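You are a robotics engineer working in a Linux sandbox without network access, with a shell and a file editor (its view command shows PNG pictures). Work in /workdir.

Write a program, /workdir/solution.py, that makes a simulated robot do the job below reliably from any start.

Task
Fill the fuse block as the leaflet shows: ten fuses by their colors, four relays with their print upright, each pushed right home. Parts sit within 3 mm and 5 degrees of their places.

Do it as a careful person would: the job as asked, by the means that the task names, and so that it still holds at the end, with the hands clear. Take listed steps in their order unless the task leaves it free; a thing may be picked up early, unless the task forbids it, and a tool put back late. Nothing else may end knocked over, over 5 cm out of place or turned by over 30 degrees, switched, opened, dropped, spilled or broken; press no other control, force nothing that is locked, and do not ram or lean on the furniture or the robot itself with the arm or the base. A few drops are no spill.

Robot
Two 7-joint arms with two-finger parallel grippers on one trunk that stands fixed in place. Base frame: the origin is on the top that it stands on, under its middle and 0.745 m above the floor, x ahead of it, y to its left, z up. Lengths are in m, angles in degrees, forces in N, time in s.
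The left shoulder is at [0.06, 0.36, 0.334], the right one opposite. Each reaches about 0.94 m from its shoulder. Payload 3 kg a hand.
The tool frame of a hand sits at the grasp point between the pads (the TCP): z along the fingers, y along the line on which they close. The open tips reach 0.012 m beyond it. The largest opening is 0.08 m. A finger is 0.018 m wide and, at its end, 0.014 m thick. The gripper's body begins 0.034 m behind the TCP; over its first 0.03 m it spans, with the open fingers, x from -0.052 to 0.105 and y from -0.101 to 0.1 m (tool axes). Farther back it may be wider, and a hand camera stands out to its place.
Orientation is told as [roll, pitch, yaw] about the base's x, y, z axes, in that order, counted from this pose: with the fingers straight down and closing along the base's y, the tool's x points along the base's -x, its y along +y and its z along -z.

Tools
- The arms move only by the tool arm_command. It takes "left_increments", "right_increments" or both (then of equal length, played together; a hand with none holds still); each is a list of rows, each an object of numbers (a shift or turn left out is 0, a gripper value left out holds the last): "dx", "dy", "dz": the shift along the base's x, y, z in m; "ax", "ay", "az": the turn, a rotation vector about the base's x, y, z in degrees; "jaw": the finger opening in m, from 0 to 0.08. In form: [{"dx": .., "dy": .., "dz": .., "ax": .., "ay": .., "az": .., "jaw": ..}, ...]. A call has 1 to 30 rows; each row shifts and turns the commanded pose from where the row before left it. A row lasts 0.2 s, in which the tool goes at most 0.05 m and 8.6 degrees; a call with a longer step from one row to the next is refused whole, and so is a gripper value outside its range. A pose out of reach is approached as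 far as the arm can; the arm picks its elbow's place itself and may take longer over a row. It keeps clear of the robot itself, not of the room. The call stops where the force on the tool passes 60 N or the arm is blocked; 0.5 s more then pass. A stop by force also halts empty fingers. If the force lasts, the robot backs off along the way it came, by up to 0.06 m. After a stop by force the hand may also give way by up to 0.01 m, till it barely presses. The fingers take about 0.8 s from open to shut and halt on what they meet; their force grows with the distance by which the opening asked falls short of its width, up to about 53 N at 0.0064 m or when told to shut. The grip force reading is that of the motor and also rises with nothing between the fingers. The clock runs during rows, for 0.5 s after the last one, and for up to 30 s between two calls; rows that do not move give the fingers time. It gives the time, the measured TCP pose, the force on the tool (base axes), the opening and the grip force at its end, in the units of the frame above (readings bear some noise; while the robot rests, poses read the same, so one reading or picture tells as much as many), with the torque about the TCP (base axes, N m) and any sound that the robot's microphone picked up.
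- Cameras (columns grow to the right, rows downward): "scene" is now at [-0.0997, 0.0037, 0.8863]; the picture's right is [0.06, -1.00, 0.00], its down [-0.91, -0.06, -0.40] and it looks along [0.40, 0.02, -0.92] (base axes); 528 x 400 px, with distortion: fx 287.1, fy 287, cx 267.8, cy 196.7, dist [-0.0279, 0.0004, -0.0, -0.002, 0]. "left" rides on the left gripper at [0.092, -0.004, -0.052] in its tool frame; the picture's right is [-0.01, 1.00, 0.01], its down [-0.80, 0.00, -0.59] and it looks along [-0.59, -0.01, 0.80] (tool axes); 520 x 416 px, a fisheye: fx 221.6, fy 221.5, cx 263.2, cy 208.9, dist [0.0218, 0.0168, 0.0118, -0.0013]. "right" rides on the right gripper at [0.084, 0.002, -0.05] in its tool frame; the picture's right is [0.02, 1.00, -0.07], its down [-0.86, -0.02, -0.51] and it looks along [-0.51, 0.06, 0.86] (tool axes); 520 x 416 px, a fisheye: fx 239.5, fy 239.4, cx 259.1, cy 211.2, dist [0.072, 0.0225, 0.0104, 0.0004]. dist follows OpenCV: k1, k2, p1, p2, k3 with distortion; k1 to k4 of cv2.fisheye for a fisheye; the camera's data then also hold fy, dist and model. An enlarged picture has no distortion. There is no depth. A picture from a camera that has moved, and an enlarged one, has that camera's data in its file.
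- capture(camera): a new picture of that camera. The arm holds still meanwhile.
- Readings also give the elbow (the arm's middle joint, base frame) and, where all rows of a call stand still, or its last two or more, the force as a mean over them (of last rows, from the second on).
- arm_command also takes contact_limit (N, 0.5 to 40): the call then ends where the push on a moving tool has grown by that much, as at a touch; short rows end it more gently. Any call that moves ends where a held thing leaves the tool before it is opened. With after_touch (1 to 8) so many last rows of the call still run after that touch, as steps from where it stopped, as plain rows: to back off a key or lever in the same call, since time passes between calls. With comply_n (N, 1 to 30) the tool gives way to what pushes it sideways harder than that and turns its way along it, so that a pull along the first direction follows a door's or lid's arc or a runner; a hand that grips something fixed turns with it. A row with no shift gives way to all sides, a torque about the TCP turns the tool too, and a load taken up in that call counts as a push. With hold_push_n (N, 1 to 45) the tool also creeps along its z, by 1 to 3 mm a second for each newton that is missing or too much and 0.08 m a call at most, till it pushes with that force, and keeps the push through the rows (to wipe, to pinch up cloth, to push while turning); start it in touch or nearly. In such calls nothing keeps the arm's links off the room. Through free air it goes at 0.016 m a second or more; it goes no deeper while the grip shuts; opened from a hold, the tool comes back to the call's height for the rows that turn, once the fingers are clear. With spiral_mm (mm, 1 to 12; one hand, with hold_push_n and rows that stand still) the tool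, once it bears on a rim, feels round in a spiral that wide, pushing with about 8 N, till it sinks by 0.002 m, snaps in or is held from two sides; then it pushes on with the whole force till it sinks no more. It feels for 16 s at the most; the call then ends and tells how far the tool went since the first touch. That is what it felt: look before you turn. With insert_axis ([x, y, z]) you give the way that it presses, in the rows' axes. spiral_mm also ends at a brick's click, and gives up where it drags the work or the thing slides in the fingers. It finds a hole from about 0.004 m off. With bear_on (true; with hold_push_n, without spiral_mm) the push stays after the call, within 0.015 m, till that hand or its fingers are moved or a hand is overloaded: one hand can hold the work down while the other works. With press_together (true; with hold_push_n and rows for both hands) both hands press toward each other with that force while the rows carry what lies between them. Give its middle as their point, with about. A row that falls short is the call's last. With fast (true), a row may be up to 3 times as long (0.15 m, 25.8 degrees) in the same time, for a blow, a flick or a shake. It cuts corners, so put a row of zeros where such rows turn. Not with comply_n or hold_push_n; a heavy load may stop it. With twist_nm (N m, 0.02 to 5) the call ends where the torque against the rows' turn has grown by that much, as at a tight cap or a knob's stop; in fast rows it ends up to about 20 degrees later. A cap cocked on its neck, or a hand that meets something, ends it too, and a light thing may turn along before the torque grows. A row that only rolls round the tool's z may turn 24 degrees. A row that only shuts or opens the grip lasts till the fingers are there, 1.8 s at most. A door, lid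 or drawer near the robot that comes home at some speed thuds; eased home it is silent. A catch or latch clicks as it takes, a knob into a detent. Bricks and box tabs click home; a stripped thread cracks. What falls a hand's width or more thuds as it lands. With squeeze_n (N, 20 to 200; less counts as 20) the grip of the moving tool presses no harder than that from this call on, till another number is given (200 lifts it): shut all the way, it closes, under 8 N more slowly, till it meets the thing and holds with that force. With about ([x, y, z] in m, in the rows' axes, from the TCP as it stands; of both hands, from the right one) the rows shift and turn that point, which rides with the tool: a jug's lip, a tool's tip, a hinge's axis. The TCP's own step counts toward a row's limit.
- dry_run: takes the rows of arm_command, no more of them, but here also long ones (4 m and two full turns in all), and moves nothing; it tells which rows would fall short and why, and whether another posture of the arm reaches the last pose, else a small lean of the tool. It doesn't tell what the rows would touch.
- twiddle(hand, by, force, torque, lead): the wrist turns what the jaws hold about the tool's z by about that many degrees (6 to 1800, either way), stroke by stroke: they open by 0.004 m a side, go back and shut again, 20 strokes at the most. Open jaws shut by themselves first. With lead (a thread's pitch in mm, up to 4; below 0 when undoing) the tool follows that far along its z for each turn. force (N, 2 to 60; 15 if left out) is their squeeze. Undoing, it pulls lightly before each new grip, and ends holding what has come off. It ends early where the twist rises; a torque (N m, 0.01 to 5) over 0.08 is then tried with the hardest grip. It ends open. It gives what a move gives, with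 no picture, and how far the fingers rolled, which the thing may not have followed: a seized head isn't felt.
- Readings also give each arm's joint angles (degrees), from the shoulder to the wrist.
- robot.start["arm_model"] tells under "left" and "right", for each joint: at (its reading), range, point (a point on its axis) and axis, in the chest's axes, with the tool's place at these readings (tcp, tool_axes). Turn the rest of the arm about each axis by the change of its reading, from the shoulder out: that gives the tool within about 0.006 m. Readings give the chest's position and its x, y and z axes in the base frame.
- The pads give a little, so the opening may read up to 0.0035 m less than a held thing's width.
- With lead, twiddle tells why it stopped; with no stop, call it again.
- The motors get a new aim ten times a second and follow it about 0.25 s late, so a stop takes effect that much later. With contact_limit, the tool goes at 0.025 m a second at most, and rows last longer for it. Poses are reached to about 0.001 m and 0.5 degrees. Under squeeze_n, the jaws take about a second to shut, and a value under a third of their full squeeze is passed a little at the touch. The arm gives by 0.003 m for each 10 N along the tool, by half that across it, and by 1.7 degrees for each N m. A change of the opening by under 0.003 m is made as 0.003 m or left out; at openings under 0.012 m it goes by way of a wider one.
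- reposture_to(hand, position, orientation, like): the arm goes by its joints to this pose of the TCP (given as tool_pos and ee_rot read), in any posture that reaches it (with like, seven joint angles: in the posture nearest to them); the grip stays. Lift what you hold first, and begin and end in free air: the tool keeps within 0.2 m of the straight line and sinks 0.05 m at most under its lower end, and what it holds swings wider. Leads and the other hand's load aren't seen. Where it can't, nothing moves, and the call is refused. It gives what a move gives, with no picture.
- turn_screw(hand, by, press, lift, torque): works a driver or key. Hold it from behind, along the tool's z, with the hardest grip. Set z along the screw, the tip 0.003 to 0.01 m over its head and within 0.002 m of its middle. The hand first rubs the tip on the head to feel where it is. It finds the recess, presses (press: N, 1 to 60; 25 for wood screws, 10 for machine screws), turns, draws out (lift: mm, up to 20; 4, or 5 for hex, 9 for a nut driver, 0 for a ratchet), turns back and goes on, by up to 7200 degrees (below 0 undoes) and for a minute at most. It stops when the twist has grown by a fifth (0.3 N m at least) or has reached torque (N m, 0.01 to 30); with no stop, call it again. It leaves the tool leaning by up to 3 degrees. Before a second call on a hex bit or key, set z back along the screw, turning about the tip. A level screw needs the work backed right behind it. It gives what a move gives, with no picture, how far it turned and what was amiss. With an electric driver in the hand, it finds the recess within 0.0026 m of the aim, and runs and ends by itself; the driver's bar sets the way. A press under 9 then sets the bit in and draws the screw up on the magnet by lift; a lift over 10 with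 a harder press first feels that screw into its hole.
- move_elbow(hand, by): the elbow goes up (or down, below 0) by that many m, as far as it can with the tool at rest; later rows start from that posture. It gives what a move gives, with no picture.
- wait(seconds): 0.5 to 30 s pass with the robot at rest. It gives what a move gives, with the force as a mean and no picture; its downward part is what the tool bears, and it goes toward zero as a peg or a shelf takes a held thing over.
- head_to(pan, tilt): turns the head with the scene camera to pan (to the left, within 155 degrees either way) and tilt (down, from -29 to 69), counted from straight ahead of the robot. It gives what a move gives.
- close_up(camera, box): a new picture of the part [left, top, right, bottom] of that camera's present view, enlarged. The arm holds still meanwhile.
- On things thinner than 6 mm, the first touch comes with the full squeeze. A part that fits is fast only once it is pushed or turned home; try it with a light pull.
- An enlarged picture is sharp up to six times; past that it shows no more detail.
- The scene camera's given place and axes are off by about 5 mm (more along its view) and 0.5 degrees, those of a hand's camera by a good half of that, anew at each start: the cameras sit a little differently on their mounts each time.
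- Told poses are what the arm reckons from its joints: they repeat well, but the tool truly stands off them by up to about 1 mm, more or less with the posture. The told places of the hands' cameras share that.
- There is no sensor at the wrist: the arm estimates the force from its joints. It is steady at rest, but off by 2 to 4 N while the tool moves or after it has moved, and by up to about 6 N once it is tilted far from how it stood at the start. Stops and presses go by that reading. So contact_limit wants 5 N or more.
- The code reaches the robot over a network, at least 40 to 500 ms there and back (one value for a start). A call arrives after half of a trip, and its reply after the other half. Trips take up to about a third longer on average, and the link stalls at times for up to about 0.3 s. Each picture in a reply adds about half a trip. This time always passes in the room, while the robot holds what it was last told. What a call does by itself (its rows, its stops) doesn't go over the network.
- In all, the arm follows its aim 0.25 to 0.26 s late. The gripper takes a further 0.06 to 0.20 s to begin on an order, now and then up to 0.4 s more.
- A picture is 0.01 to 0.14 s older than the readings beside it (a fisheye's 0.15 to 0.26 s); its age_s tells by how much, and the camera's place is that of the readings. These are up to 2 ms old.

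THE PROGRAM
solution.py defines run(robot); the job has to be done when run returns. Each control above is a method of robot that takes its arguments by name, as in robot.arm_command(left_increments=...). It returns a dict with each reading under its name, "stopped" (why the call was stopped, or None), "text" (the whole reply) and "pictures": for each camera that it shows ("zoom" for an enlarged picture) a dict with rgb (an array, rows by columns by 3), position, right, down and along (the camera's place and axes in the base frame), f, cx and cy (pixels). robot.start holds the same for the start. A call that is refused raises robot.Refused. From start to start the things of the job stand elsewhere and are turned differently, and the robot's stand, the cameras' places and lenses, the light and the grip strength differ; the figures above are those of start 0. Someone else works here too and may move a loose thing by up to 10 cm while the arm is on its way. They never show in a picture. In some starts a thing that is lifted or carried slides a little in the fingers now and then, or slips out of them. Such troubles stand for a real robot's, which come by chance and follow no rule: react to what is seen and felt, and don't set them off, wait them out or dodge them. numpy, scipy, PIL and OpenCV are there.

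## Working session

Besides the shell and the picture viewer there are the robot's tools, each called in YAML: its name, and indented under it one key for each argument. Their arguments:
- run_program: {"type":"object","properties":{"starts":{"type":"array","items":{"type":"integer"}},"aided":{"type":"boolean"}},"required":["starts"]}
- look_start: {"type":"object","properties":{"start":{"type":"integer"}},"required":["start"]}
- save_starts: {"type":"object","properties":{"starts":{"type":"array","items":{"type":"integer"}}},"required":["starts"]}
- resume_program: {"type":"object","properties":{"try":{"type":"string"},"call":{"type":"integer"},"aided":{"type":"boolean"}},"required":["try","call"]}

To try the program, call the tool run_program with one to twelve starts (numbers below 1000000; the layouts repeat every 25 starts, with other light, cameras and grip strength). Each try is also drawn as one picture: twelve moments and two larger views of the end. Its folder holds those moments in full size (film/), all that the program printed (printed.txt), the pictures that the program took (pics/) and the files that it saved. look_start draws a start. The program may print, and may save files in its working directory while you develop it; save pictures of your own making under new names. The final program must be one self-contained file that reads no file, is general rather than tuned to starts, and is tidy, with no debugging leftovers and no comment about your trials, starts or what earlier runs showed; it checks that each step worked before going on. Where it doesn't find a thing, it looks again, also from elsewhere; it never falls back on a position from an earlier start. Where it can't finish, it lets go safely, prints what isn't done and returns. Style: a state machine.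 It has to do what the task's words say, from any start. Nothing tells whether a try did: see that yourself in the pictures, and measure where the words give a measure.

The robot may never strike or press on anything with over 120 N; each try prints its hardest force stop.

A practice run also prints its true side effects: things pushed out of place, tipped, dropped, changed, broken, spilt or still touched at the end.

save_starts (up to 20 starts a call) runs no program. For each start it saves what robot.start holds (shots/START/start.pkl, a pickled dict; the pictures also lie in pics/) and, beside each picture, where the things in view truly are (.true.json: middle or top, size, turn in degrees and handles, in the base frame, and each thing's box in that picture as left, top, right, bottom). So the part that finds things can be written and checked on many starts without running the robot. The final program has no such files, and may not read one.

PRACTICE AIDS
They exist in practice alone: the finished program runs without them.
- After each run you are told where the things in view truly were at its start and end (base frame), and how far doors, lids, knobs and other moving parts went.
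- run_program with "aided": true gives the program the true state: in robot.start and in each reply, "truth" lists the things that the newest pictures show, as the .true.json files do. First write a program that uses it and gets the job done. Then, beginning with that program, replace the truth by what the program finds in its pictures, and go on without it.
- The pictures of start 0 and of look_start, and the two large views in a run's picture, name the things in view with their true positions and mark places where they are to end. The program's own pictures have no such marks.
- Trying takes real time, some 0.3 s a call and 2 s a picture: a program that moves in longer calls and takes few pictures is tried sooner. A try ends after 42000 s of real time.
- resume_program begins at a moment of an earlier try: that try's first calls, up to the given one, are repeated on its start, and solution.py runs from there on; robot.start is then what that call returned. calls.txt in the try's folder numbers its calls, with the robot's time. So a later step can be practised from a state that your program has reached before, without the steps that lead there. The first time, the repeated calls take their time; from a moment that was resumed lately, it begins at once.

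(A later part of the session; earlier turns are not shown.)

View /workdir/dev/m0.png

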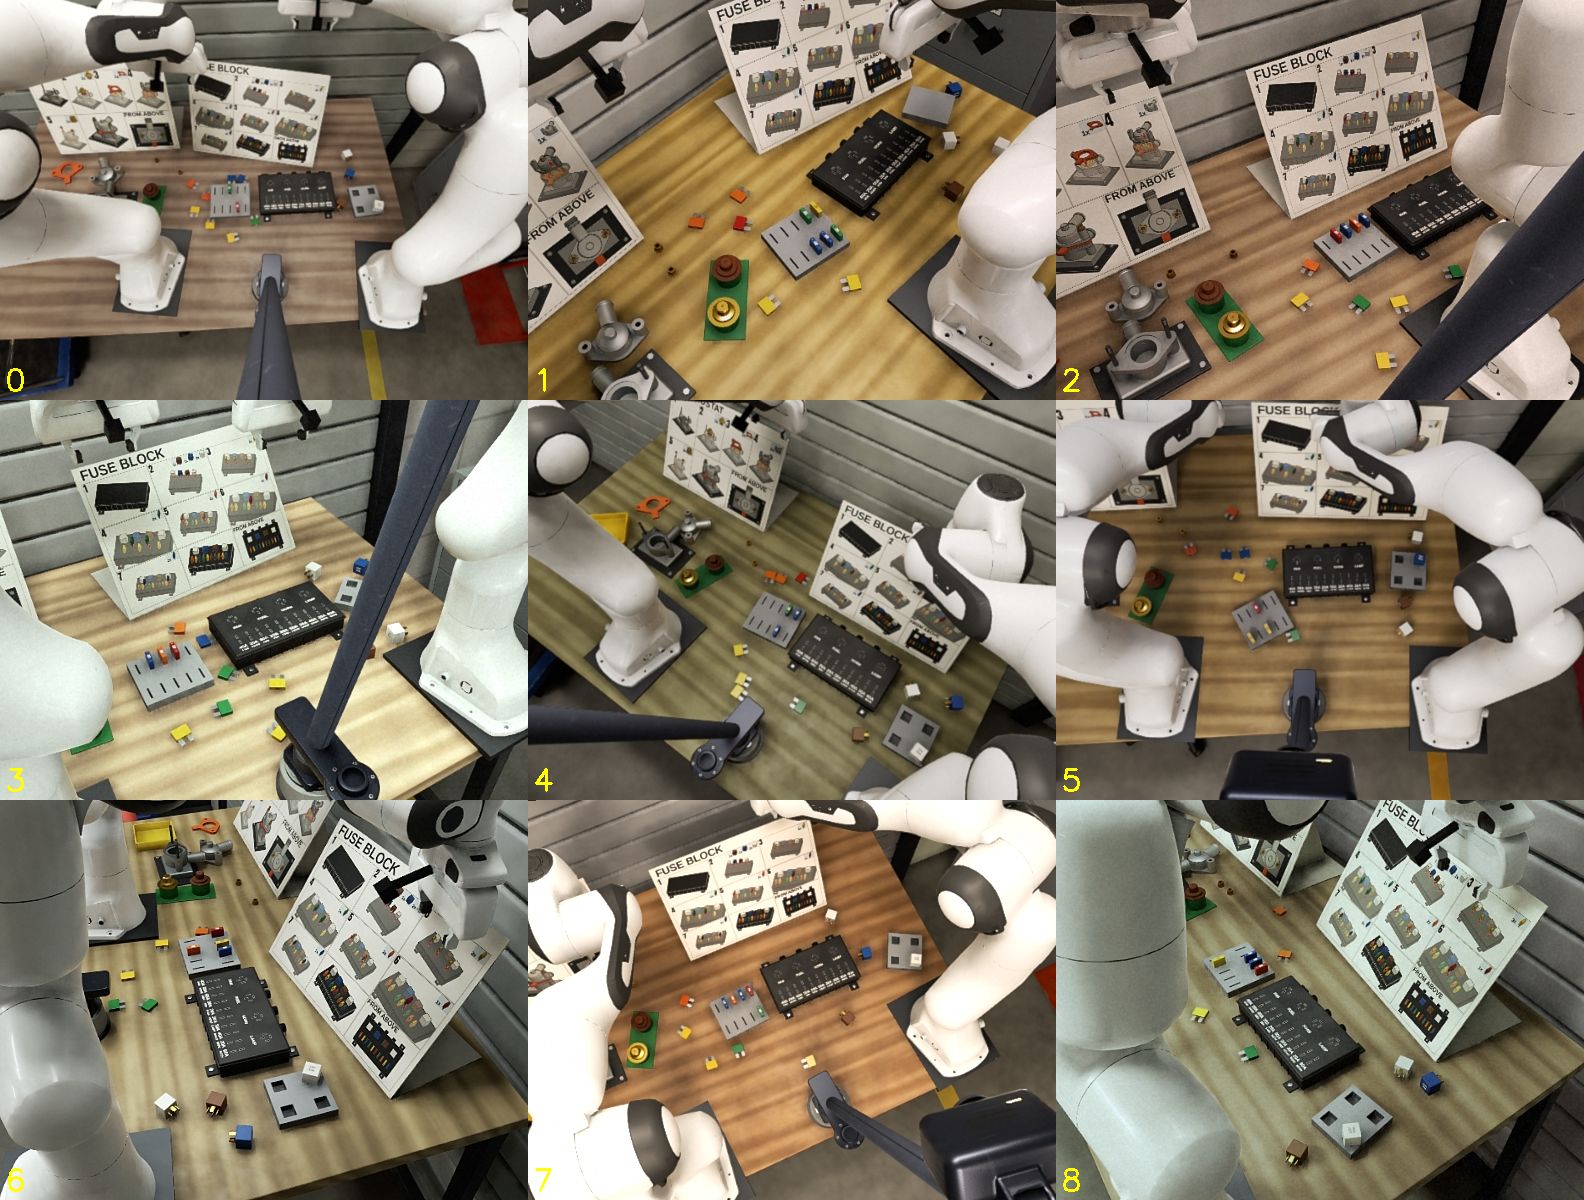

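View /workdir/dev/m1.png

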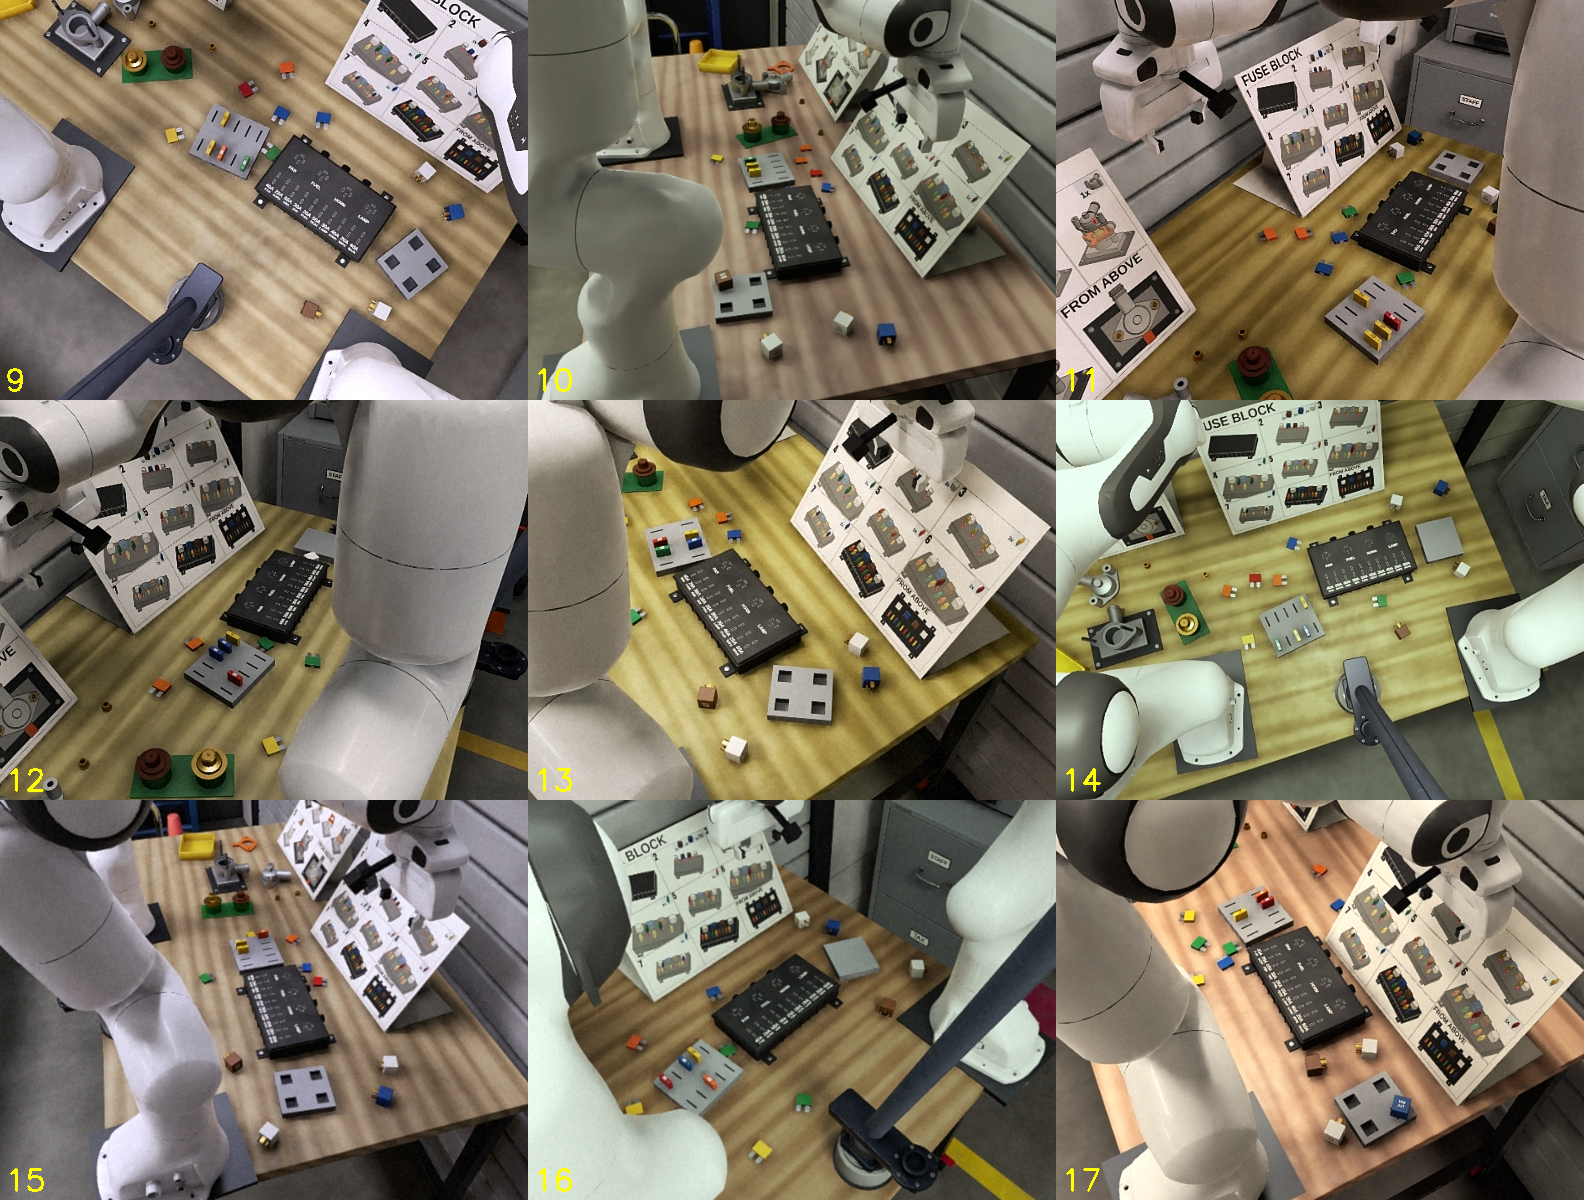

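View /workdir/dev/m2.png

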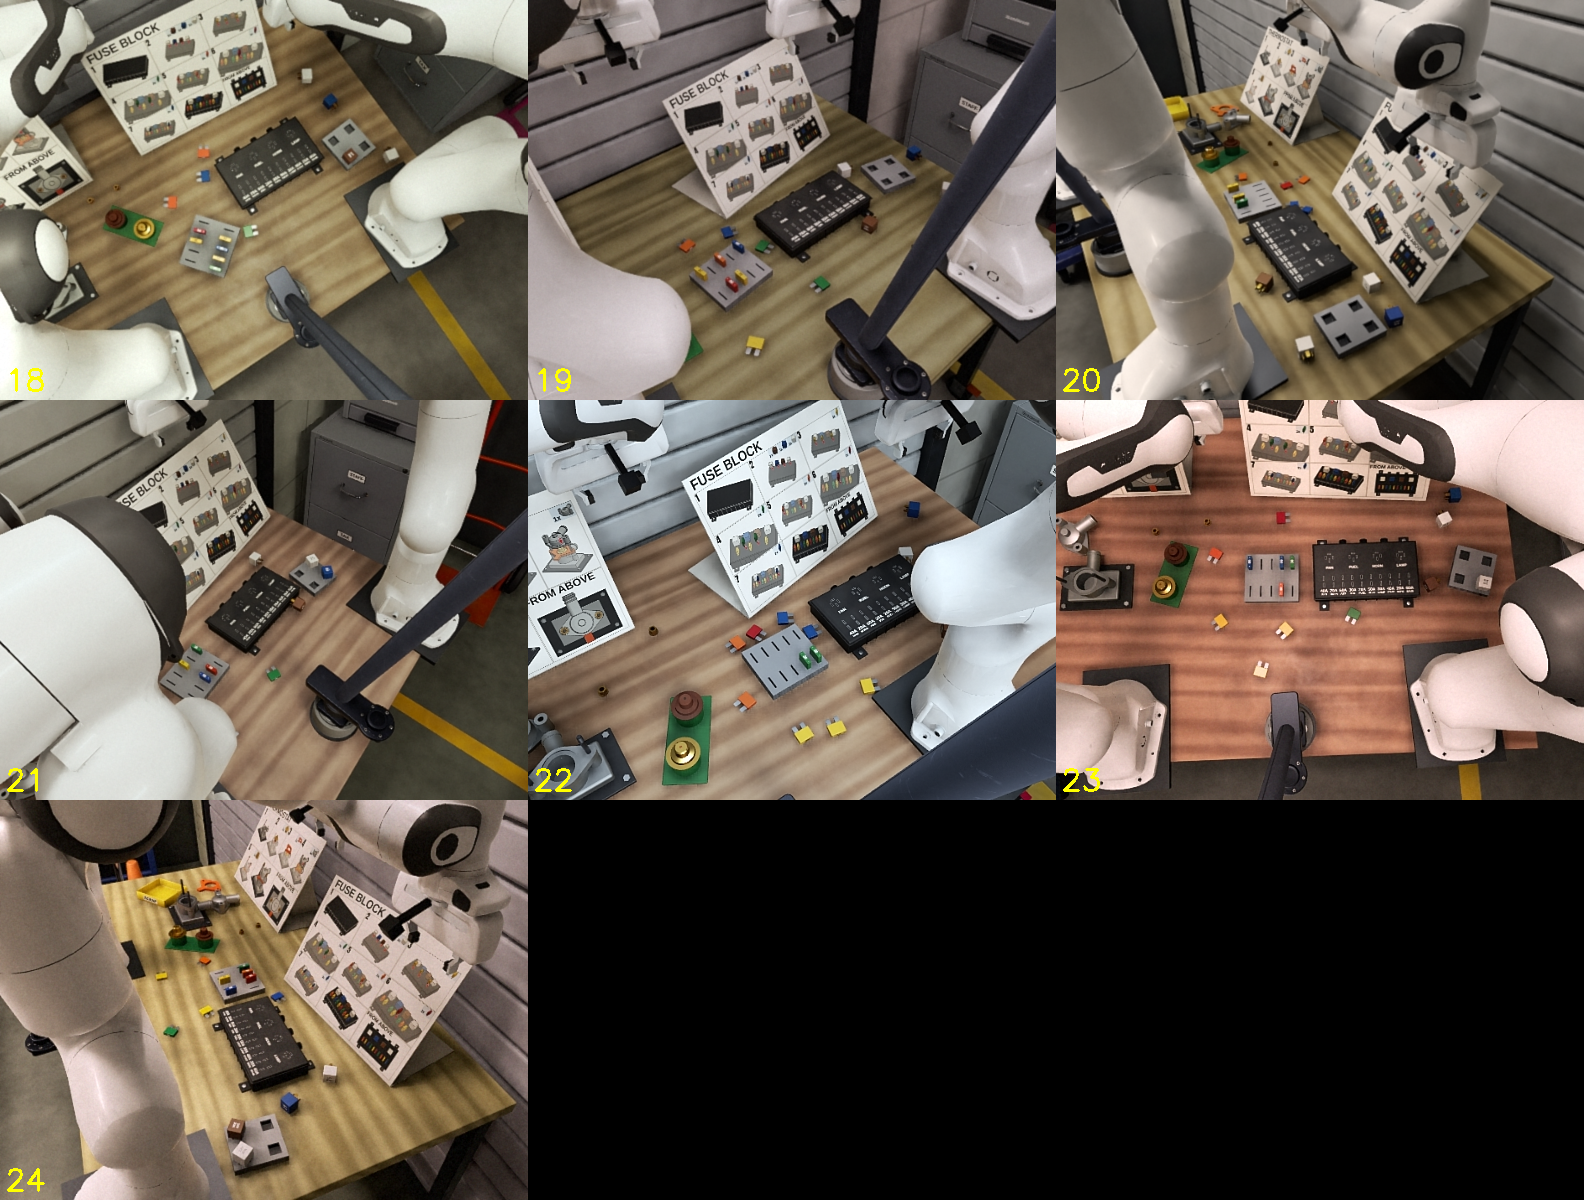

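```bash
cd /workdir; cat > dev/tr.py <<'E'
import json,collections
names=collections.Counter()
for i in range(25):
    T={}
    for c in ['scene','left','right']:
        for t in json.load(open(f'shots/{i}/pics/000_{c}.true.json'))['things']:
            T[(t['name'],tuple(t['centre']))]=t
    names.update(k[0] for k in T)
    print(i,'leaflet',[(t['centre'],t['yaw'],t['size']) for t in T.values() if t['name']=='leaflet'])
    print('   R',[(t['centre'][0],t['centre'][1],int(t['yaw']),t['tilt']) for t in T.values() if t['name']=='cube relay'])
    F=[t for t in T.values() if t['name']=='maxi fuse']
    print('   F',len(F),'up',sum(t['tilt']==0 for t in F),'x',min(t['centre'][0] for t in F),max(t['centre'][0] for t in F),'y',min(t['centre'][1] for t in F),max(t['centre'][1] for t in F),set(tuple(t['size']) for t in F),set(t['tilt'] for t in F),min(t['foot_top_z'][0] for t in F))
print(names)
E
python3 dev/tr.py
```

```text
0 leaflet [([0.535, 0.082, 0.132], -95.0, [0.434, 0.199, 0.274])]
   R [(0.274, -0.216, 150, 90), (0.27, -0.334, 81, 0), (0.463, -0.249, -156, 90), (0.385, -0.251, 160, 90)]
   F 10 up 2 x 0.142 0.351 y 0.061 0.286 {(0.029, 0.009, 0.034)} {0, 90} -0.005
1 leaflet [([0.616, 0.189, 0.122], -84.0, [0.416, 0.191, 0.263])]
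   R [(0.225, -0.524, 3, 90), (0.22, -0.688, -168, 90), (0.305, -0.626, -127, 90), (0.398, -0.752, -23, 90)]
   F 10 up 5 x 0.222 0.509 y -0.291 -0.11 {(0.028, 0.008, 0.032)} {0, 90} -0.01
2 leaflet [([0.64, 0.117, 0.127], -91.0, [0.43, 0.197, 0.272])]
   R [(0.204, -0.62, 18, 90), (0.125, -0.672, -45, 90), (0.198, -0.565, -86, 90), (0.366, -0.788, -176, 0)]
   F 10 up 4 x 0.116 0.365 y -0.416 -0.148 {(0.028, 0.008, 0.032)} {0, 90} -0.008
3 leaflet [([0.614, -0.086, 0.127], -83.0, [0.429, 0.197, 0.271])]
   R [(0.18, -0.232, 77, 90), (0.185, -0.319, -101, 90), (0.432, -0.284, 111, 90), (0.395, -0.395, -67, 90)]
   F 10 up 3 x 0.108 0.42 y -0.058 0.133 {(0.028, 0.008, 0.033)} {0, 90} -0.009
4 leaflet [([0.514, -0.088, 0.121], -85.0, [0.41, 0.188, 0.259]), ([0.567, 0.557, 0.121], -86.0, [0.41, 0.188, 0.259])]
   R [(0.181, -0.218, 125, 90), (0.226, -0.341, -3, 0), (0.347, -0.254, -130, 90), (0.381, -0.352, -54, 90)]
   F 10 up 3 x 0.079 0.433 y -0.059 0.23 {(0.03, 0.009, 0.035)} {0, 90} -0.008
5 leaflet [([0.597, -0.08, 0.14], -89.0, [0.448, 0.205, 0.283])]
   R [(0.267, -0.251, -69, 90), (0.193, -0.245, 126, 90), (0.445, -0.275, 79, 90), (0.379, -0.284, -5, 0)]
   F 10 up 3 x 0.155 0.496 y 0.035 0.318 {(0.028, 0.008, 0.032)} {0, 90} -0.002
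6 leaflet [([0.562, -0.025, 0.134], -73.0, [0.451, 0.207, 0.285]), ([0.536, 0.606, 0.134], -83.0, [0.451, 0.207, 0.285])]
   R [(0.235, -0.237, -119, 90), (0.158, -0.227, -49, 90), (0.404, -0.212, 62, 0), (0.268, -0.303, 166, 90)]
   F 10 up 4 x 0.067 0.322 y 0.04 0.269 {(0.029, 0.009, 0.033)} {0, 90} -0.009
7 leaflet [([0.588, -0.07, 0.127], -94.0, [0.404, 0.185, 0.255])]
   R [(0.176, -0.15, 14, 90), (0.22, -0.383, 54, 0), (0.438, -0.251, 133, 90), (0.303, -0.278, 77, 90)]
   F 10 up 5 x 0.121 0.414 y -0.008 0.237 {(0.028, 0.008, 0.032)} {0, 90} 0.0
8 leaflet [([0.642, -0.045, 0.14], -89.0, [0.452, 0.207, 0.285])]
   R [(0.239, -0.322, -146, 90), (0.327, -0.339, 159, 0), (0.476, -0.262, -147, 90), (0.505, -0.31, 1, 90)]
   F 10 up 4 x 0.168 0.491 y -0.097 0.271 {(0.027, 0.008, 0.032)} {0, 90} -0.003
9 leaflet [([0.611, -0.178, 0.122], -92.0, [0.407, 0.187, 0.257])]
   R [(0.112, -0.199, -81, 90), (0.185, -0.306, 95, 90), (0.468, -0.244, 167, 90), (0.429, -0.333, 135, 90)]
   F 10 up 4 x 0.258 0.506 y -0.011 0.23 {(0.03, 0.009, 0.035)} {0, 90} -0.007
10 leaflet [([0.623, -0.028, 0.122], -84.0, [0.414, 0.19, 0.262])]
   R [(0.193, -0.188, 100, 0), (0.246, -0.323, 113, 90), (0.377, -0.308, 43, 90), (0.433, -0.353, -101, 90)]
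   F 10 up 3 x 0.233 0.465 y -0.036 0.231 {(0.027, 0.008, 0.032)} {0, 90} -0.009
11 leaflet [([0.567, -0.283, 0.128], -98.0, [0.431, 0.198, 0.272])]
   R [(0.136, -0.203, 156, 90), (0.173, -0.303, -112, 90), (0.414, -0.362, 63, 90), (0.388, -0.44, 161, 90)]
   F 10 up 4 x 0.242 0.536 y -0.12 0.163 {(0.028, 0.009, 0.033)} {0, 90} -0.009
12 leaflet [([0.626, -0.12, 0.138], -100.0, [0.454, 0.208, 0.287]), ([0.667, 0.518, 0.138], -91.0, [0.454, 0.208, 0.287])]
   R [(0.334, -0.241, -38, 90), (0.314, -0.386, -8, 90)]
   F 9 up 4 x 0.216 0.447 y 0.038 0.235 {(0.028, 0.008, 0.033)} {0, 90} -0.005
13 leaflet [([0.652, -0.134, 0.131], -91.0, [0.44, 0.202, 0.278])]
   R [(0.228, -0.204, 53, 90), (0.222, -0.306, 127, 90), (0.492, -0.242, 114, 90), (0.471, -0.315, -122, 90)]
   F 9 up 4 x 0.186 0.443 y 0.017 0.274 {(0.028, 0.008, 0.033)} {0, 90} -0.008
14 leaflet [([0.575, 0.034, 0.127], -83.0, [0.418, 0.192, 0.264])]
   R [(0.123, -0.136, 20, 90), (0.246, -0.318, 45, 90), (0.452, -0.201, 153, 90), (0.468, -0.332, -131, 90)]
   F 10 up 4 x 0.146 0.4 y -0.102 0.264 {(0.029, 0.009, 0.034)} {0, 90} -0.005
15 leaflet [([0.703, 0.487, 0.12], -95.0, [0.395, 0.181, 0.25])]
   R [(0.189, -0.201, 112, 90), (0.199, -0.385, -148, 90), (0.481, -0.321, 157, 90), (0.434, -0.381, 136, 90)]
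   F 9 up 3 x 0.209 0.466 y -0.037 0.197 {(0.029, 0.009, 0.034)} {0, 90} -0.005
16 leaflet [([0.623, -0.12, 0.125], -88.0, [0.405, 0.186, 0.256])]
   R [(0.182, -0.259, 112, 90), (0.21, -0.395, -133, 90), (0.489, -0.313, 161, 90), (0.424, -0.344, 116, 90)]
   F 10 up 4 x 0.124 0.456 y -0.027 0.238 {(0.028, 0.008, 0.033)} {0, 90} -0.003
17 leaflet [([0.526, -0.237, 0.132], -88.0, [0.418, 0.192, 0.264])]
   R [(0.27, -0.276, -17, 90), (0.243, -0.392, 35, 90), (0.361, -0.29, 144, 90), (0.347, -0.414, -135, 0)]
   F 10 up 3 x 0.161 0.509 y 0.001 0.163 {(0.028, 0.008, 0.033)} {0, 90} 0.0
18 leaflet [([0.611, -0.062, 0.126], -90.0, [0.417, 0.191, 0.263])]
   R [(0.234, -0.323, -81, 0), (0.191, -0.425, -8, 90), (0.496, -0.346, 62, 90), (0.392, -0.368, -170, 90)]
   F 10 up 6 x 0.153 0.446 y -0.006 0.139 {(0.03, 0.009, 0.035)} {0, 90} -0.005
19 leaflet [([0.584, -0.142, 0.115], -72.0, [0.389, 0.178, 0.246])]
   R [(0.248, -0.229, -73, 90), (0.227, -0.442, -142, 90), (0.417, -0.294, -102, 90), (0.369, -0.471, -179, 90)]
   F 10 up 5 x 0.141 0.42 y -0.049 0.132 {(0.027, 0.008, 0.032)} {0, 90} -0.008
20 leaflet [([0.567, -0.274, 0.115], -100.0, [0.395, 0.181, 0.25])]
   R [(0.216, -0.25, -149, 90), (0.207, -0.426, -106, 90), (0.404, -0.371, -9, 90), (0.382, -0.453, 74, 90)]
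   F 8 up 3 x 0.289 0.483 y -0.085 0.142 {(0.029, 0.009, 0.033)} {0, 90} -0.01
21 leaflet [([0.592, -0.145, 0.136], -79.0, [0.444, 0.204, 0.281]), ([0.573, 0.559, 0.136], -85.0, [0.444, 0.204, 0.281])]
   R [(0.249, -0.169, 98, 90), (0.307, -0.302, -111, 0), (0.436, -0.213, -173, 90), (0.251, -0.298, -38, 0)]
   F 9 up 4 x 0.168 0.479 y 0.017 0.273 {(0.027, 0.008, 0.032)} {0, 90} -0.004
22 leaflet []
   R [(0.178, -0.476, -131, 90), (0.134, -0.584, -142, 90), (0.369, -0.536, 148, 90), (0.473, -0.651, 43, 90)]
   F 10 up 2 x 0.152 0.39 y -0.275 -0.075 {(0.027, 0.008, 0.032)} {0, 90} -0.007
23 leaflet [([0.618, -0.158, 0.124], -96.0, [0.421, 0.193, 0.266])]
   R [(0.292, -0.345, 112, 90), (0.28, -0.454, 161, 0), (0.448, -0.388, -159, 90), (0.503, -0.418, -89, 90)]
   F 10 up 4 x 0.13 0.483 y -0.156 0.154 {(0.028, 0.008, 0.033)} {0, 90} -0.009
24 leaflet [([0.607, -0.112, 0.129], -84.0, [0.418, 0.192, 0.264])]
   R [(0.208, -0.305, -39, 0), (0.201, -0.356, 123, 0), (0.437, -0.251, 55, 90), (0.331, -0.283, 19, 90)]
   F 10 up 5 x 0.169 0.444 y 0.021 0.251 {(0.028, 0.008, 0.033)} {0, 90} -0.003
Counter({'maxi fuse': 244, 'cube relay': 98, 'leaflet': 28, 'outlet nut': 20, 'relay holder': 6, 'rusty thermostat': 4})
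```

```bash
cd /workdir; cat > dev/base.py <<'E'
import numpy as np, cv2, pickle, time
from scipy.spatial.transform import Rotation as Rot
R0=np.diag([-1.,1,-1])
def rpy2R(r): return Rot.from_euler('xyz',r,degrees=True).as_matrix()@R0
def R2rpy(R): return Rot.from_matrix(R@R0).as_euler('xyz',degrees=True)
class B:
    def __init__(s,robot):
        s.r=robot; s.last=robot.start; s.n=0; s.saved={}
    def call(s,name,**k):
        o=getattr(s.r,name)(**k)
        if 'left_tool_pos' in o: s.last=o
        return o
    def pose(s,h): return np.array(s.last[h+'_tool_pos']),rpy2R(s.last[h+'_ee_rot'])
    def move(s,h,p,R=None,jaw=None,step=0.04,**k):
        p0,Ra=s.pose(h)
        R=Ra if R is None else R
        d=np.array(p)-p0; rv=Rot.from_matrix(R@Ra.T).as_rotvec(degrees=True)
        n=int(max(1,np.ceil(np.linalg.norm(d)/step),np.ceil(np.linalg.norm(rv)/8)))
        row=dict(zip(['dx','dy','dz','ax','ay','az'],map(float,np.r_[d,rv]/n)))
        if jaw is not None: row['jaw']=jaw
        while n>0:
            o=s.call('arm_command',**{h+'_increments':[row]*min(n,30)},**k); n-=30
            if o['stopped']: print('STOP',o['stopped']); break
        return o
    def cap(s,cam,name):
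        o=s.call('capture',camera=cam); s.saved[name]=(o['pictures'][cam],{k:v for k,v in s.last.items() if k!='pictures'},o.get('truth')); return o
    def zoom(s,cam,box,name):
        o=s.call('close_up',camera=cam,box=box); s.saved[name]=(o['pictures']['zoom'],{k:v for k,v in s.last.items() if k!='pictures'},o.get('truth')); return o
    def dump(s): pickle.dump(s.saved,open('saved.pkl','wb'))
E
cat dev/base.py > solution.py; cat >> solution.py <<'E'
def run(robot):
    b=B(robot)
    print([a for a in dir(robot) if not a.startswith('_')])
    o=b.move('right',[0.3,-0.3,0.35])
    print(o['text']); print(o.keys(), o['pictures'].keys())
    o=b.move('left',[0.33,0.08,0.25],rpy2R([0,-15,0]))
    o=b.cap('left','leaf'); print(o['text']); print(o.keys())
    o=b.zoom('left',[110,60,410,300],'leafz'); print(o['text']); print({k:(v if k!='rgb' else v.shape) for k,v in o['pictures']['zoom'].items()})
    o=b.move('left',[0.3,0.2,0.2],rpy2R([0,20,0]))
    b.cap('left','fuses')
    b.zoom('left',[160,100,360,260],'fusesz')
    o=b.move('left',[0.35,0.4,0.3],rpy2R([0,0,0]))
    o=b.move('right',[0.33,-0.07,0.14],rpy2R([0,20,0]))
    b.cap('right','block')
    b.zoom('right',[100,40,420,296],'blockz')
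    o=b.move('right',[0.38,-0.28,0.16],rpy2R([0,20,0]))
    b.cap('right','rel')
    o=b.zoom('right',[100,40,420,296],'relz')
    print(o.get('truth'))
    b.dump()
E
```

```text
(no output)
```

run_program:
  starts: [0]
  aided: true

```text
start 0: the program ran to its end; ended at 14 s after 14 calls; force stops 0; side effects: none; picture: runs/003_start0/film.png
truly, at the start (base frame, m): maxi fuse middle [0.182, 0.205, 0.0], turned 93.0 degrees; maxi fuse middle [0.22, 0.262, 0.0], turned 90.0 degrees; maxi fuse middle [0.142, 0.126, 0.0], turned -161.0 degrees; maxi fuse middle [0.299, 0.153, 0.018], turned 7.0 degrees; maxi fuse middle [0.205, 0.061, 0.0], turned -72.0 degrees; maxi fuse middle [0.283, 0.233, 0.0], turned -81.0 degrees; maxi fuse middle [0.319, 0.286, 0.0], turned 160.0 degrees; maxi fuse middle [0.236, 0.12, 0.018], turned -168.0 degrees; maxi fuse middle [0.347, 0.155, 0.0], turned 96.0 degrees; maxi fuse middle [0.351, 0.116, 0.0], turned 168.0 degrees; cube relay middle [0.274, -0.216, 0.009], turned 150.0 degrees; cube relay middle [0.27, -0.334, 0.021], turned 81.0 degrees; cube relay middle [0.463, -0.249, 0.009], turned -156.0 degrees; cube relay middle [0.385, -0.251, 0.009], turned 160.0 degrees; leaflet middle [0.535, 0.082, 0.132], turned -95.0 degrees; outlet nut middle [0.364, 0.338, 0.001], turned -105.0 degrees
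truly, at the end (base frame, m): maxi fuse middle [0.182, 0.205, 0.0], turned 93.0 degrees; maxi fuse middle [0.22, 0.262, 0.0], turned 90.0 degrees; maxi fuse middle [0.142, 0.126, 0.0], turned -161.0 degrees; maxi fuse middle [0.299, 0.153, 0.018], turned 7.0 degrees; maxi fuse middle [0.205, 0.061, 0.0], turned -72.0 degrees; maxi fuse middle [0.283, 0.233, 0.0], turned -81.0 degrees; maxi fuse middle [0.319, 0.286, 0.0], turned 160.0 degrees; maxi fuse middle [0.236, 0.12, 0.018], turned -168.0 degrees; maxi fuse middle [0.347, 0.155, 0.0], turned 96.0 degrees; maxi fuse middle [0.351, 0.116, 0.0], turned 168.0 degrees; cube relay middle [0.274, -0.216, 0.009], turned 150.0 degrees; cube relay middle [0.27, -0.334, 0.021], turned 81.0 degrees; cube relay middle [0.463, -0.249, 0.009], turned -156.0 degrees; cube relay middle [0.385, -0.251, 0.009], turned 160.0 degrees; relay holder middle [0.294, -0.302, 0.004], turned -79.0 degrees; rusty thermostat middle [0.274, 0.41, 0.029], turned -90.0 degrees
, 'right': array([ 0.0051,  0.9999, -0.0091]), 'down': array([0.6249, 0.0038, 0.7807]), 'along': array([ 0.7807, -0.0097, -0.6249]), 'f': 279.0, 'cx': 267.3, 'cy': 318.3, 'age_s': 0.222, 'rgb': (520, 520, 3)}
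[{'name': 'maxi fuse', 'centre': [0.182, 0.205, 0.0], 'size': [0.029, 0.009, 0.034], 'yaw': 93.0, 'tilt': 90, 'foot_top_z': [-0.005, 0.004]}, {'name': 'maxi fuse', 'centre': [0.22, 0.262, 0.0], 'size': [0.029, 0.009, 0.034], 'yaw': 90.0, 'tilt': 90, 'foot_top_z': [-0.005, 0.004]}, {'name': 'maxi fuse', 'centre': [0.142, 0.126, 0.0], 'size': [0.029, 0.009, 0.034], 'yaw': -161.0, 'tilt': 90, 'foot_top_z': [-0.005, 0.004]}, {'name': 'maxi fuse', 'centre': [0.299, 0.153, 0.018], 'size': [0.029, 0.009, 0.034], 'yaw': 7.0, 'tilt': 0, 'foot_top_z': [0.001, 0.035]}, {'name': 'maxi fuse', 'centre': [0.205, 0.061, 0.0], 'size': [0.029, 0.009, 0.034], 'yaw': -72.0, 'tilt': 90, 'foot_top_z': [-0.005, 0.004]}, {'name': 'maxi fuse', 'centre': [0.283, 0.233, 0.0], 'size': [0.029, 0.009, 0.034], 'yaw': -81.0, 'tilt': 90, 'foot_top_z': [-0.005, 0.004]}, {'name': 'maxi fuse', 'centre': [0.319, 0.286, 0.0], 'size': [0.029, 0.009, 0.034], 'yaw': 160.0, 'tilt': 90, 'foot_top_z': [-0.005, 0.004]}, {'name': 'maxi fuse', 'centre': [0.236, 0.12, 0.018], 'size': [0.029, 0.009, 0.034], 'yaw': -168.0, 'tilt': 0, 'foot_top_z': [0.001, 0.035]}, {'name': 'maxi fuse', 'centre': [0.347, 0.155, 0.0], 'size': [0.029, 0.009, 0.034], 'yaw': 96.0, 'tilt': 90, 'foot_top_z': [-0.005, 0.004]}, {'name': 'maxi fuse', 'centre': [0.351, 0.116, 0.0], 'size': [0.029, 0.009, 0.034], 'yaw': 168.0, 'tilt': 90, 'foot_top_z': [-0.005, 0.004]}, {'name': 'cube relay', 'centre': [0.274, -0.216, 0.009], 'size': [0.028, 0.028, 0.037], 'yaw': 150.0, 'tilt': 90, 'foot_top_z': [-0.005, 0.023]}, {'name': 'cube relay', 'centre': [0.27, -0.334, 0.021], 'size': [0.028, 0.028, 0.037], 'yaw': 81.0, 'tilt': 0, 'foot_top_z': [0.002, 0.04]}, {'name': 'cube relay', 'centre': [0.463, -0.249, 0.009], 'size': [0.028, 0.028, 0.037], 'yaw': -156.0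, 'tilt': 90, 'foot_top_z': [-0.005, 0.023]}, {'name': 'cube relay', 'centre': [0.385, -0.251, 0.009], 'size': [0.028, 0.028, 0.037], 'yaw': 160.0, 'tilt': 90, 'foot_top_z': [-0.005, 0.023]}, {'name': 'relay holder', 'centre': [0.294, -0.302, 0.004], 'size': [0.097, 0.105, 0.018], 'yaw': -79.0, 'tilt': 0, 'foot_top_z': [-0.005, 0.013]}, {'name': 'rusty thermostat', 'centre': [0.274, 0.41, 0.029], 'size': [0.053, 0.053, 0.051], 'yaw': -90.0, 'tilt': 0, 'foot_top_z': [0.003, 0.055]}]
```

```bash
cd /workdir; ls runs/003_start0 runs/003_start0/pics; cut -c1-400 runs/003_start0/printed.txt | head -60; cat runs/003_start0/calls.txt | cut -c1-200
```

```text
runs/003_start0:
calls.txt
film
film.png
pics
printed.txt
saved.pkl
solution.py

runs/003_start0/pics:
000_left.json
000_left.png
000_right.json
000_right.png
000_scene.json
000_scene.png
004_left.json
004_left.png
005_zoom.json
005_zoom.png
007_left.json
007_left.png
008_zoom.json
008_zoom.png
012_right.json
012_right.png
013_zoom.json
013_zoom.png
015_right.json
015_right.png
016_zoom.json
016_zoom.png
['Refused', 'start']
time_s: 3.5
left_tool_pos: [0.4818, 0.2947, 0.3124]
left_ee_rot: [0.0, 0.0, 0.1]
left_ft_force: [-0.3, -0.3, 1.7]
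left_wrist_torque: [0.1, -0.06, -0.05]
left_opening: 0.08
left_finger_force: 0.1
left_joint angles: [2.8, -19.7, 5.8, 142.6, 2.3, 57.0, 7.0]
left_elbow: [0.03, 0.3529, 0.659]
right_tool_pos: [0.2997, -0.3002, 0.3501]
right_ee_rot: [0.0, 0.0, 0.0]
right_ft_force: [0.4, -0.8, 0.6]
right_wrist_torque: [0.05, -0.01, 0.03]
right_opening: 0.08
right_finger_force: 0.0
right_joint angles: [16.1, -60.3, -1.8, 163.2, -1.6, 77.2, 15.6]
right_elbow: [-0.1641, -0.427, 0.562]
right joints allow a turn about the tool's z of: [150.0, -280.0]
chest position: [-0.0001, 0.0002, 0.334]
chest axes: [[1.0, 0.0, 0.0], [0.0, 1.0, 0.0], [0.0, 0.0, 1.0]]
head pan, tilt: [3.5, 66.3]
dict_keys(['stopped', 'text', 'time_s', 'left_tool_pos', 'left_ee_rot', 'left_ft_force', 'left_wrist_torque', 'left_opening', 'left_finger_force', 'left_joint angles', 'left_elbow', 'right_tool_pos', 'right_ee_rot', 'right_ft_force', 'right_wrist_torque', 'right_opening', 'right_finger_force', 'right_joint angles', 'right_elbow', "right joints allow a turn about the tool's z of", 'chest position',
taken
dict_keys(['stopped', 'text', 'taken', 'truth', 'pictures'])
1.26 times; it has an f, cx and cy of its own
{'position': array([0.2272, 0.0741, 0.2775]), 'right': array([ 0.0051,  0.9999, -0.0091]), 'down': array([0.6249, 0.0038, 0.7807]), 'along': array([ 0.7807, -0.0097, -0.6249]), 'f': 279.0, 'cx': 267.3, 'cy': 318.3, 'age_s': 0.222, 'rgb': (520, 520, 3)}
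[{'name': 'maxi fuse', 'centre': [0.182, 0.205, 0.0], 'size': [0.029, 0.009, 0.034], 'yaw': 93.0, 'tilt': 90, 'foot_top_z': [-0.005, 0.004]}, {'name': 'maxi fuse', 'centre': [0.22, 0.262, 0.0], 'size': [0.029, 0.009, 0.034], 'yaw': 90.0, 'tilt': 90, 'foot_top_z': [-0.005, 0.004]}, {'name': 'maxi fuse', 'centre': [0.142, 0.126, 0.0], 'size': [0.029, 0.009, 0.034], 'yaw': -161.0, 'tilt': 90, 'foot_t
1 3.5 s arm_command
2 5.5 s arm_command
3 5.5 s capture
4 5.6 s close_up
5 7.2 s arm_command
6 7.3 s capture
7 7.3 s close_up
8 9.1 s arm_command
9 11.3 s arm_command
10 11.4 s capture
11 11.4 s close_up
12 14.0 s arm_command
13 14.1 s capture
14 14.1 s close_up
```

```bash
cd /workdir; cat > dev/tile.py <<'E'
import sys,cv2,numpy as np
out,cols=sys.argv[1],int(sys.argv[2]); fs=sys.argv[3:]
ims=[cv2.imread(f) for f in fs]
H=max(i.shape[0] for i in ims);W=max(i.shape[1] for i in ims)
rows=-(-len(ims)//cols); M=np.zeros((rows*H,cols*W,3),np.uint8)
for k,(i,f) in enumerate(zip(ims,fs)):
    r,c=divmod(k,cols); M[r*H:r*H+i.shape[0],c*W:c*W+i.shape[1]]=i
    cv2.putText(M,f.split('/')[-1][:-4],(c*W+3,r*H+14),0,0.45,(0,255,255),1)
cv2.imwrite(out,M)
E
cd runs/003_start0/pics; python3 /workdir/dev/tile.py /workdir/dev/t.png 3 005_zoom.png 007_left.png 008_zoom.png 012_right.png 013_zoom.png 016_zoom.png
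```

```text
(no output)
```

View /workdir/dev/t.png

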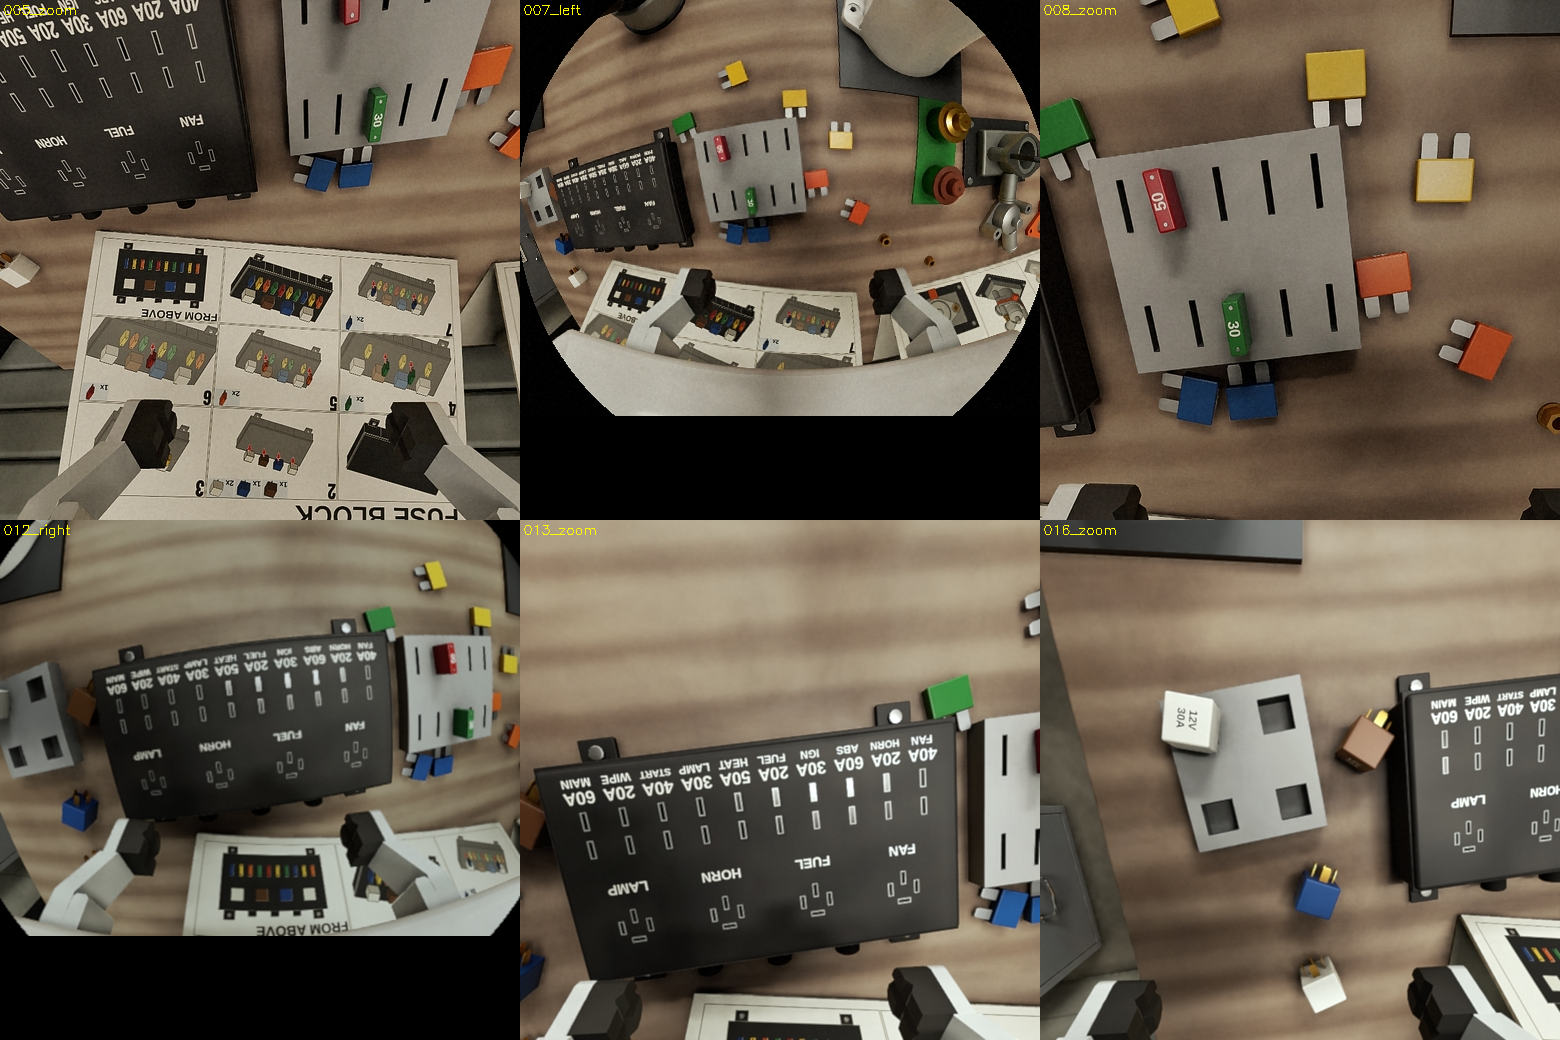

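```bash
cd /workdir; cat >> dev/base.py <<'E'
def project(pic,P):
    P=np.atleast_2d(P)-pic['position']; q=np.stack([P@pic['right'],P@pic['down'],P@pic['along']],-1)
    m=pic.get('model'); fy=pic.get('fy',pic['f'])
    if m=='fisheye':
        r=np.hypot(q[:,0],q[:,1]); t=np.arctan2(r,q[:,2]); k=pic['dist']
        s=t*(1+k[0]*t**2+k[1]*t**4+k[2]*t**6+k[3]*t**8)/np.maximum(r,1e-9); x,y=q[:,0]*s,q[:,1]*s
    else: x,y=q[:,0]/q[:,2],q[:,1]/q[:,2]
    return np.stack([pic['f']*x+pic['cx'],fy*y+pic['cy']],-1)
def boxof(pic,P,pad=0):
    u=project(pic,P); lo=u.min(0)-pad; hi=u.max(0)+pad
    return [int(max(0,lo[0])),int(max(0,lo[1])),int(min(520,hi[0])),int(min(416,hi[1]))]
E
cat dev/base.py > solution.py; cat >> solution.py <<'E'
def run(robot):
    b=B(robot)
    T=robot.start['truth']
    L=min([t for t in T if t['name']=='leaflet'],key=lambda t:t['centre'][1])
    c=np.array(L['centre']); h='right' if c[1]<0.0 else 'left'; o_='left' if h=='right' else 'right'
    sg=1 if o_=='left' else -1
    b.move(o_,[0.4,0.5*sg,0.4])
    yaw=L['yaw']+90; f=np.array([np.cos(np.radians(yaw)),np.sin(np.radians(yaw)),0]); l=np.array([-f[1],f[0],0])
    b.move(h,b.pose(h)[0]+[0,0,0.08])
    b.move(h,c-f*0.17+[0,0,0.26],rpy2R([0,-30,yaw]))
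    pic=b.cap(h,'leaf')['pictures'][h]
    P=[c+l*a*0.21+f*q+[0,0,z] for a in(-1,1) for q,z in((-0.1,-0.13),(0.05,0.13))]
    b.zoom(h,boxof(pic,P),'z')
    for i,a in enumerate((1,0,-1)):
        P=[c+l*(a*0.135+e*0.075)+f*q+[0,0,z] for e in(-1,1) for q,z in((-0.1,-0.13),(0.05,0.13))]
        b.zoom(h,boxof(pic,P),'z%d'%i)
    for i,a in enumerate((1,0,-1)):
      for j in range(3):
        P=[c+l*(a*0.135+e*0.075)+f*(-0.1+0.15*w)+[0,0,-0.13+0.26*w] for e in(-1,1) for w in(j*0.3,j*0.3+0.33)]
        b.zoom(h,boxof(pic,P),'z%d%d'%(i,j))
    b.dump()
E
```

```text
(no output)
```

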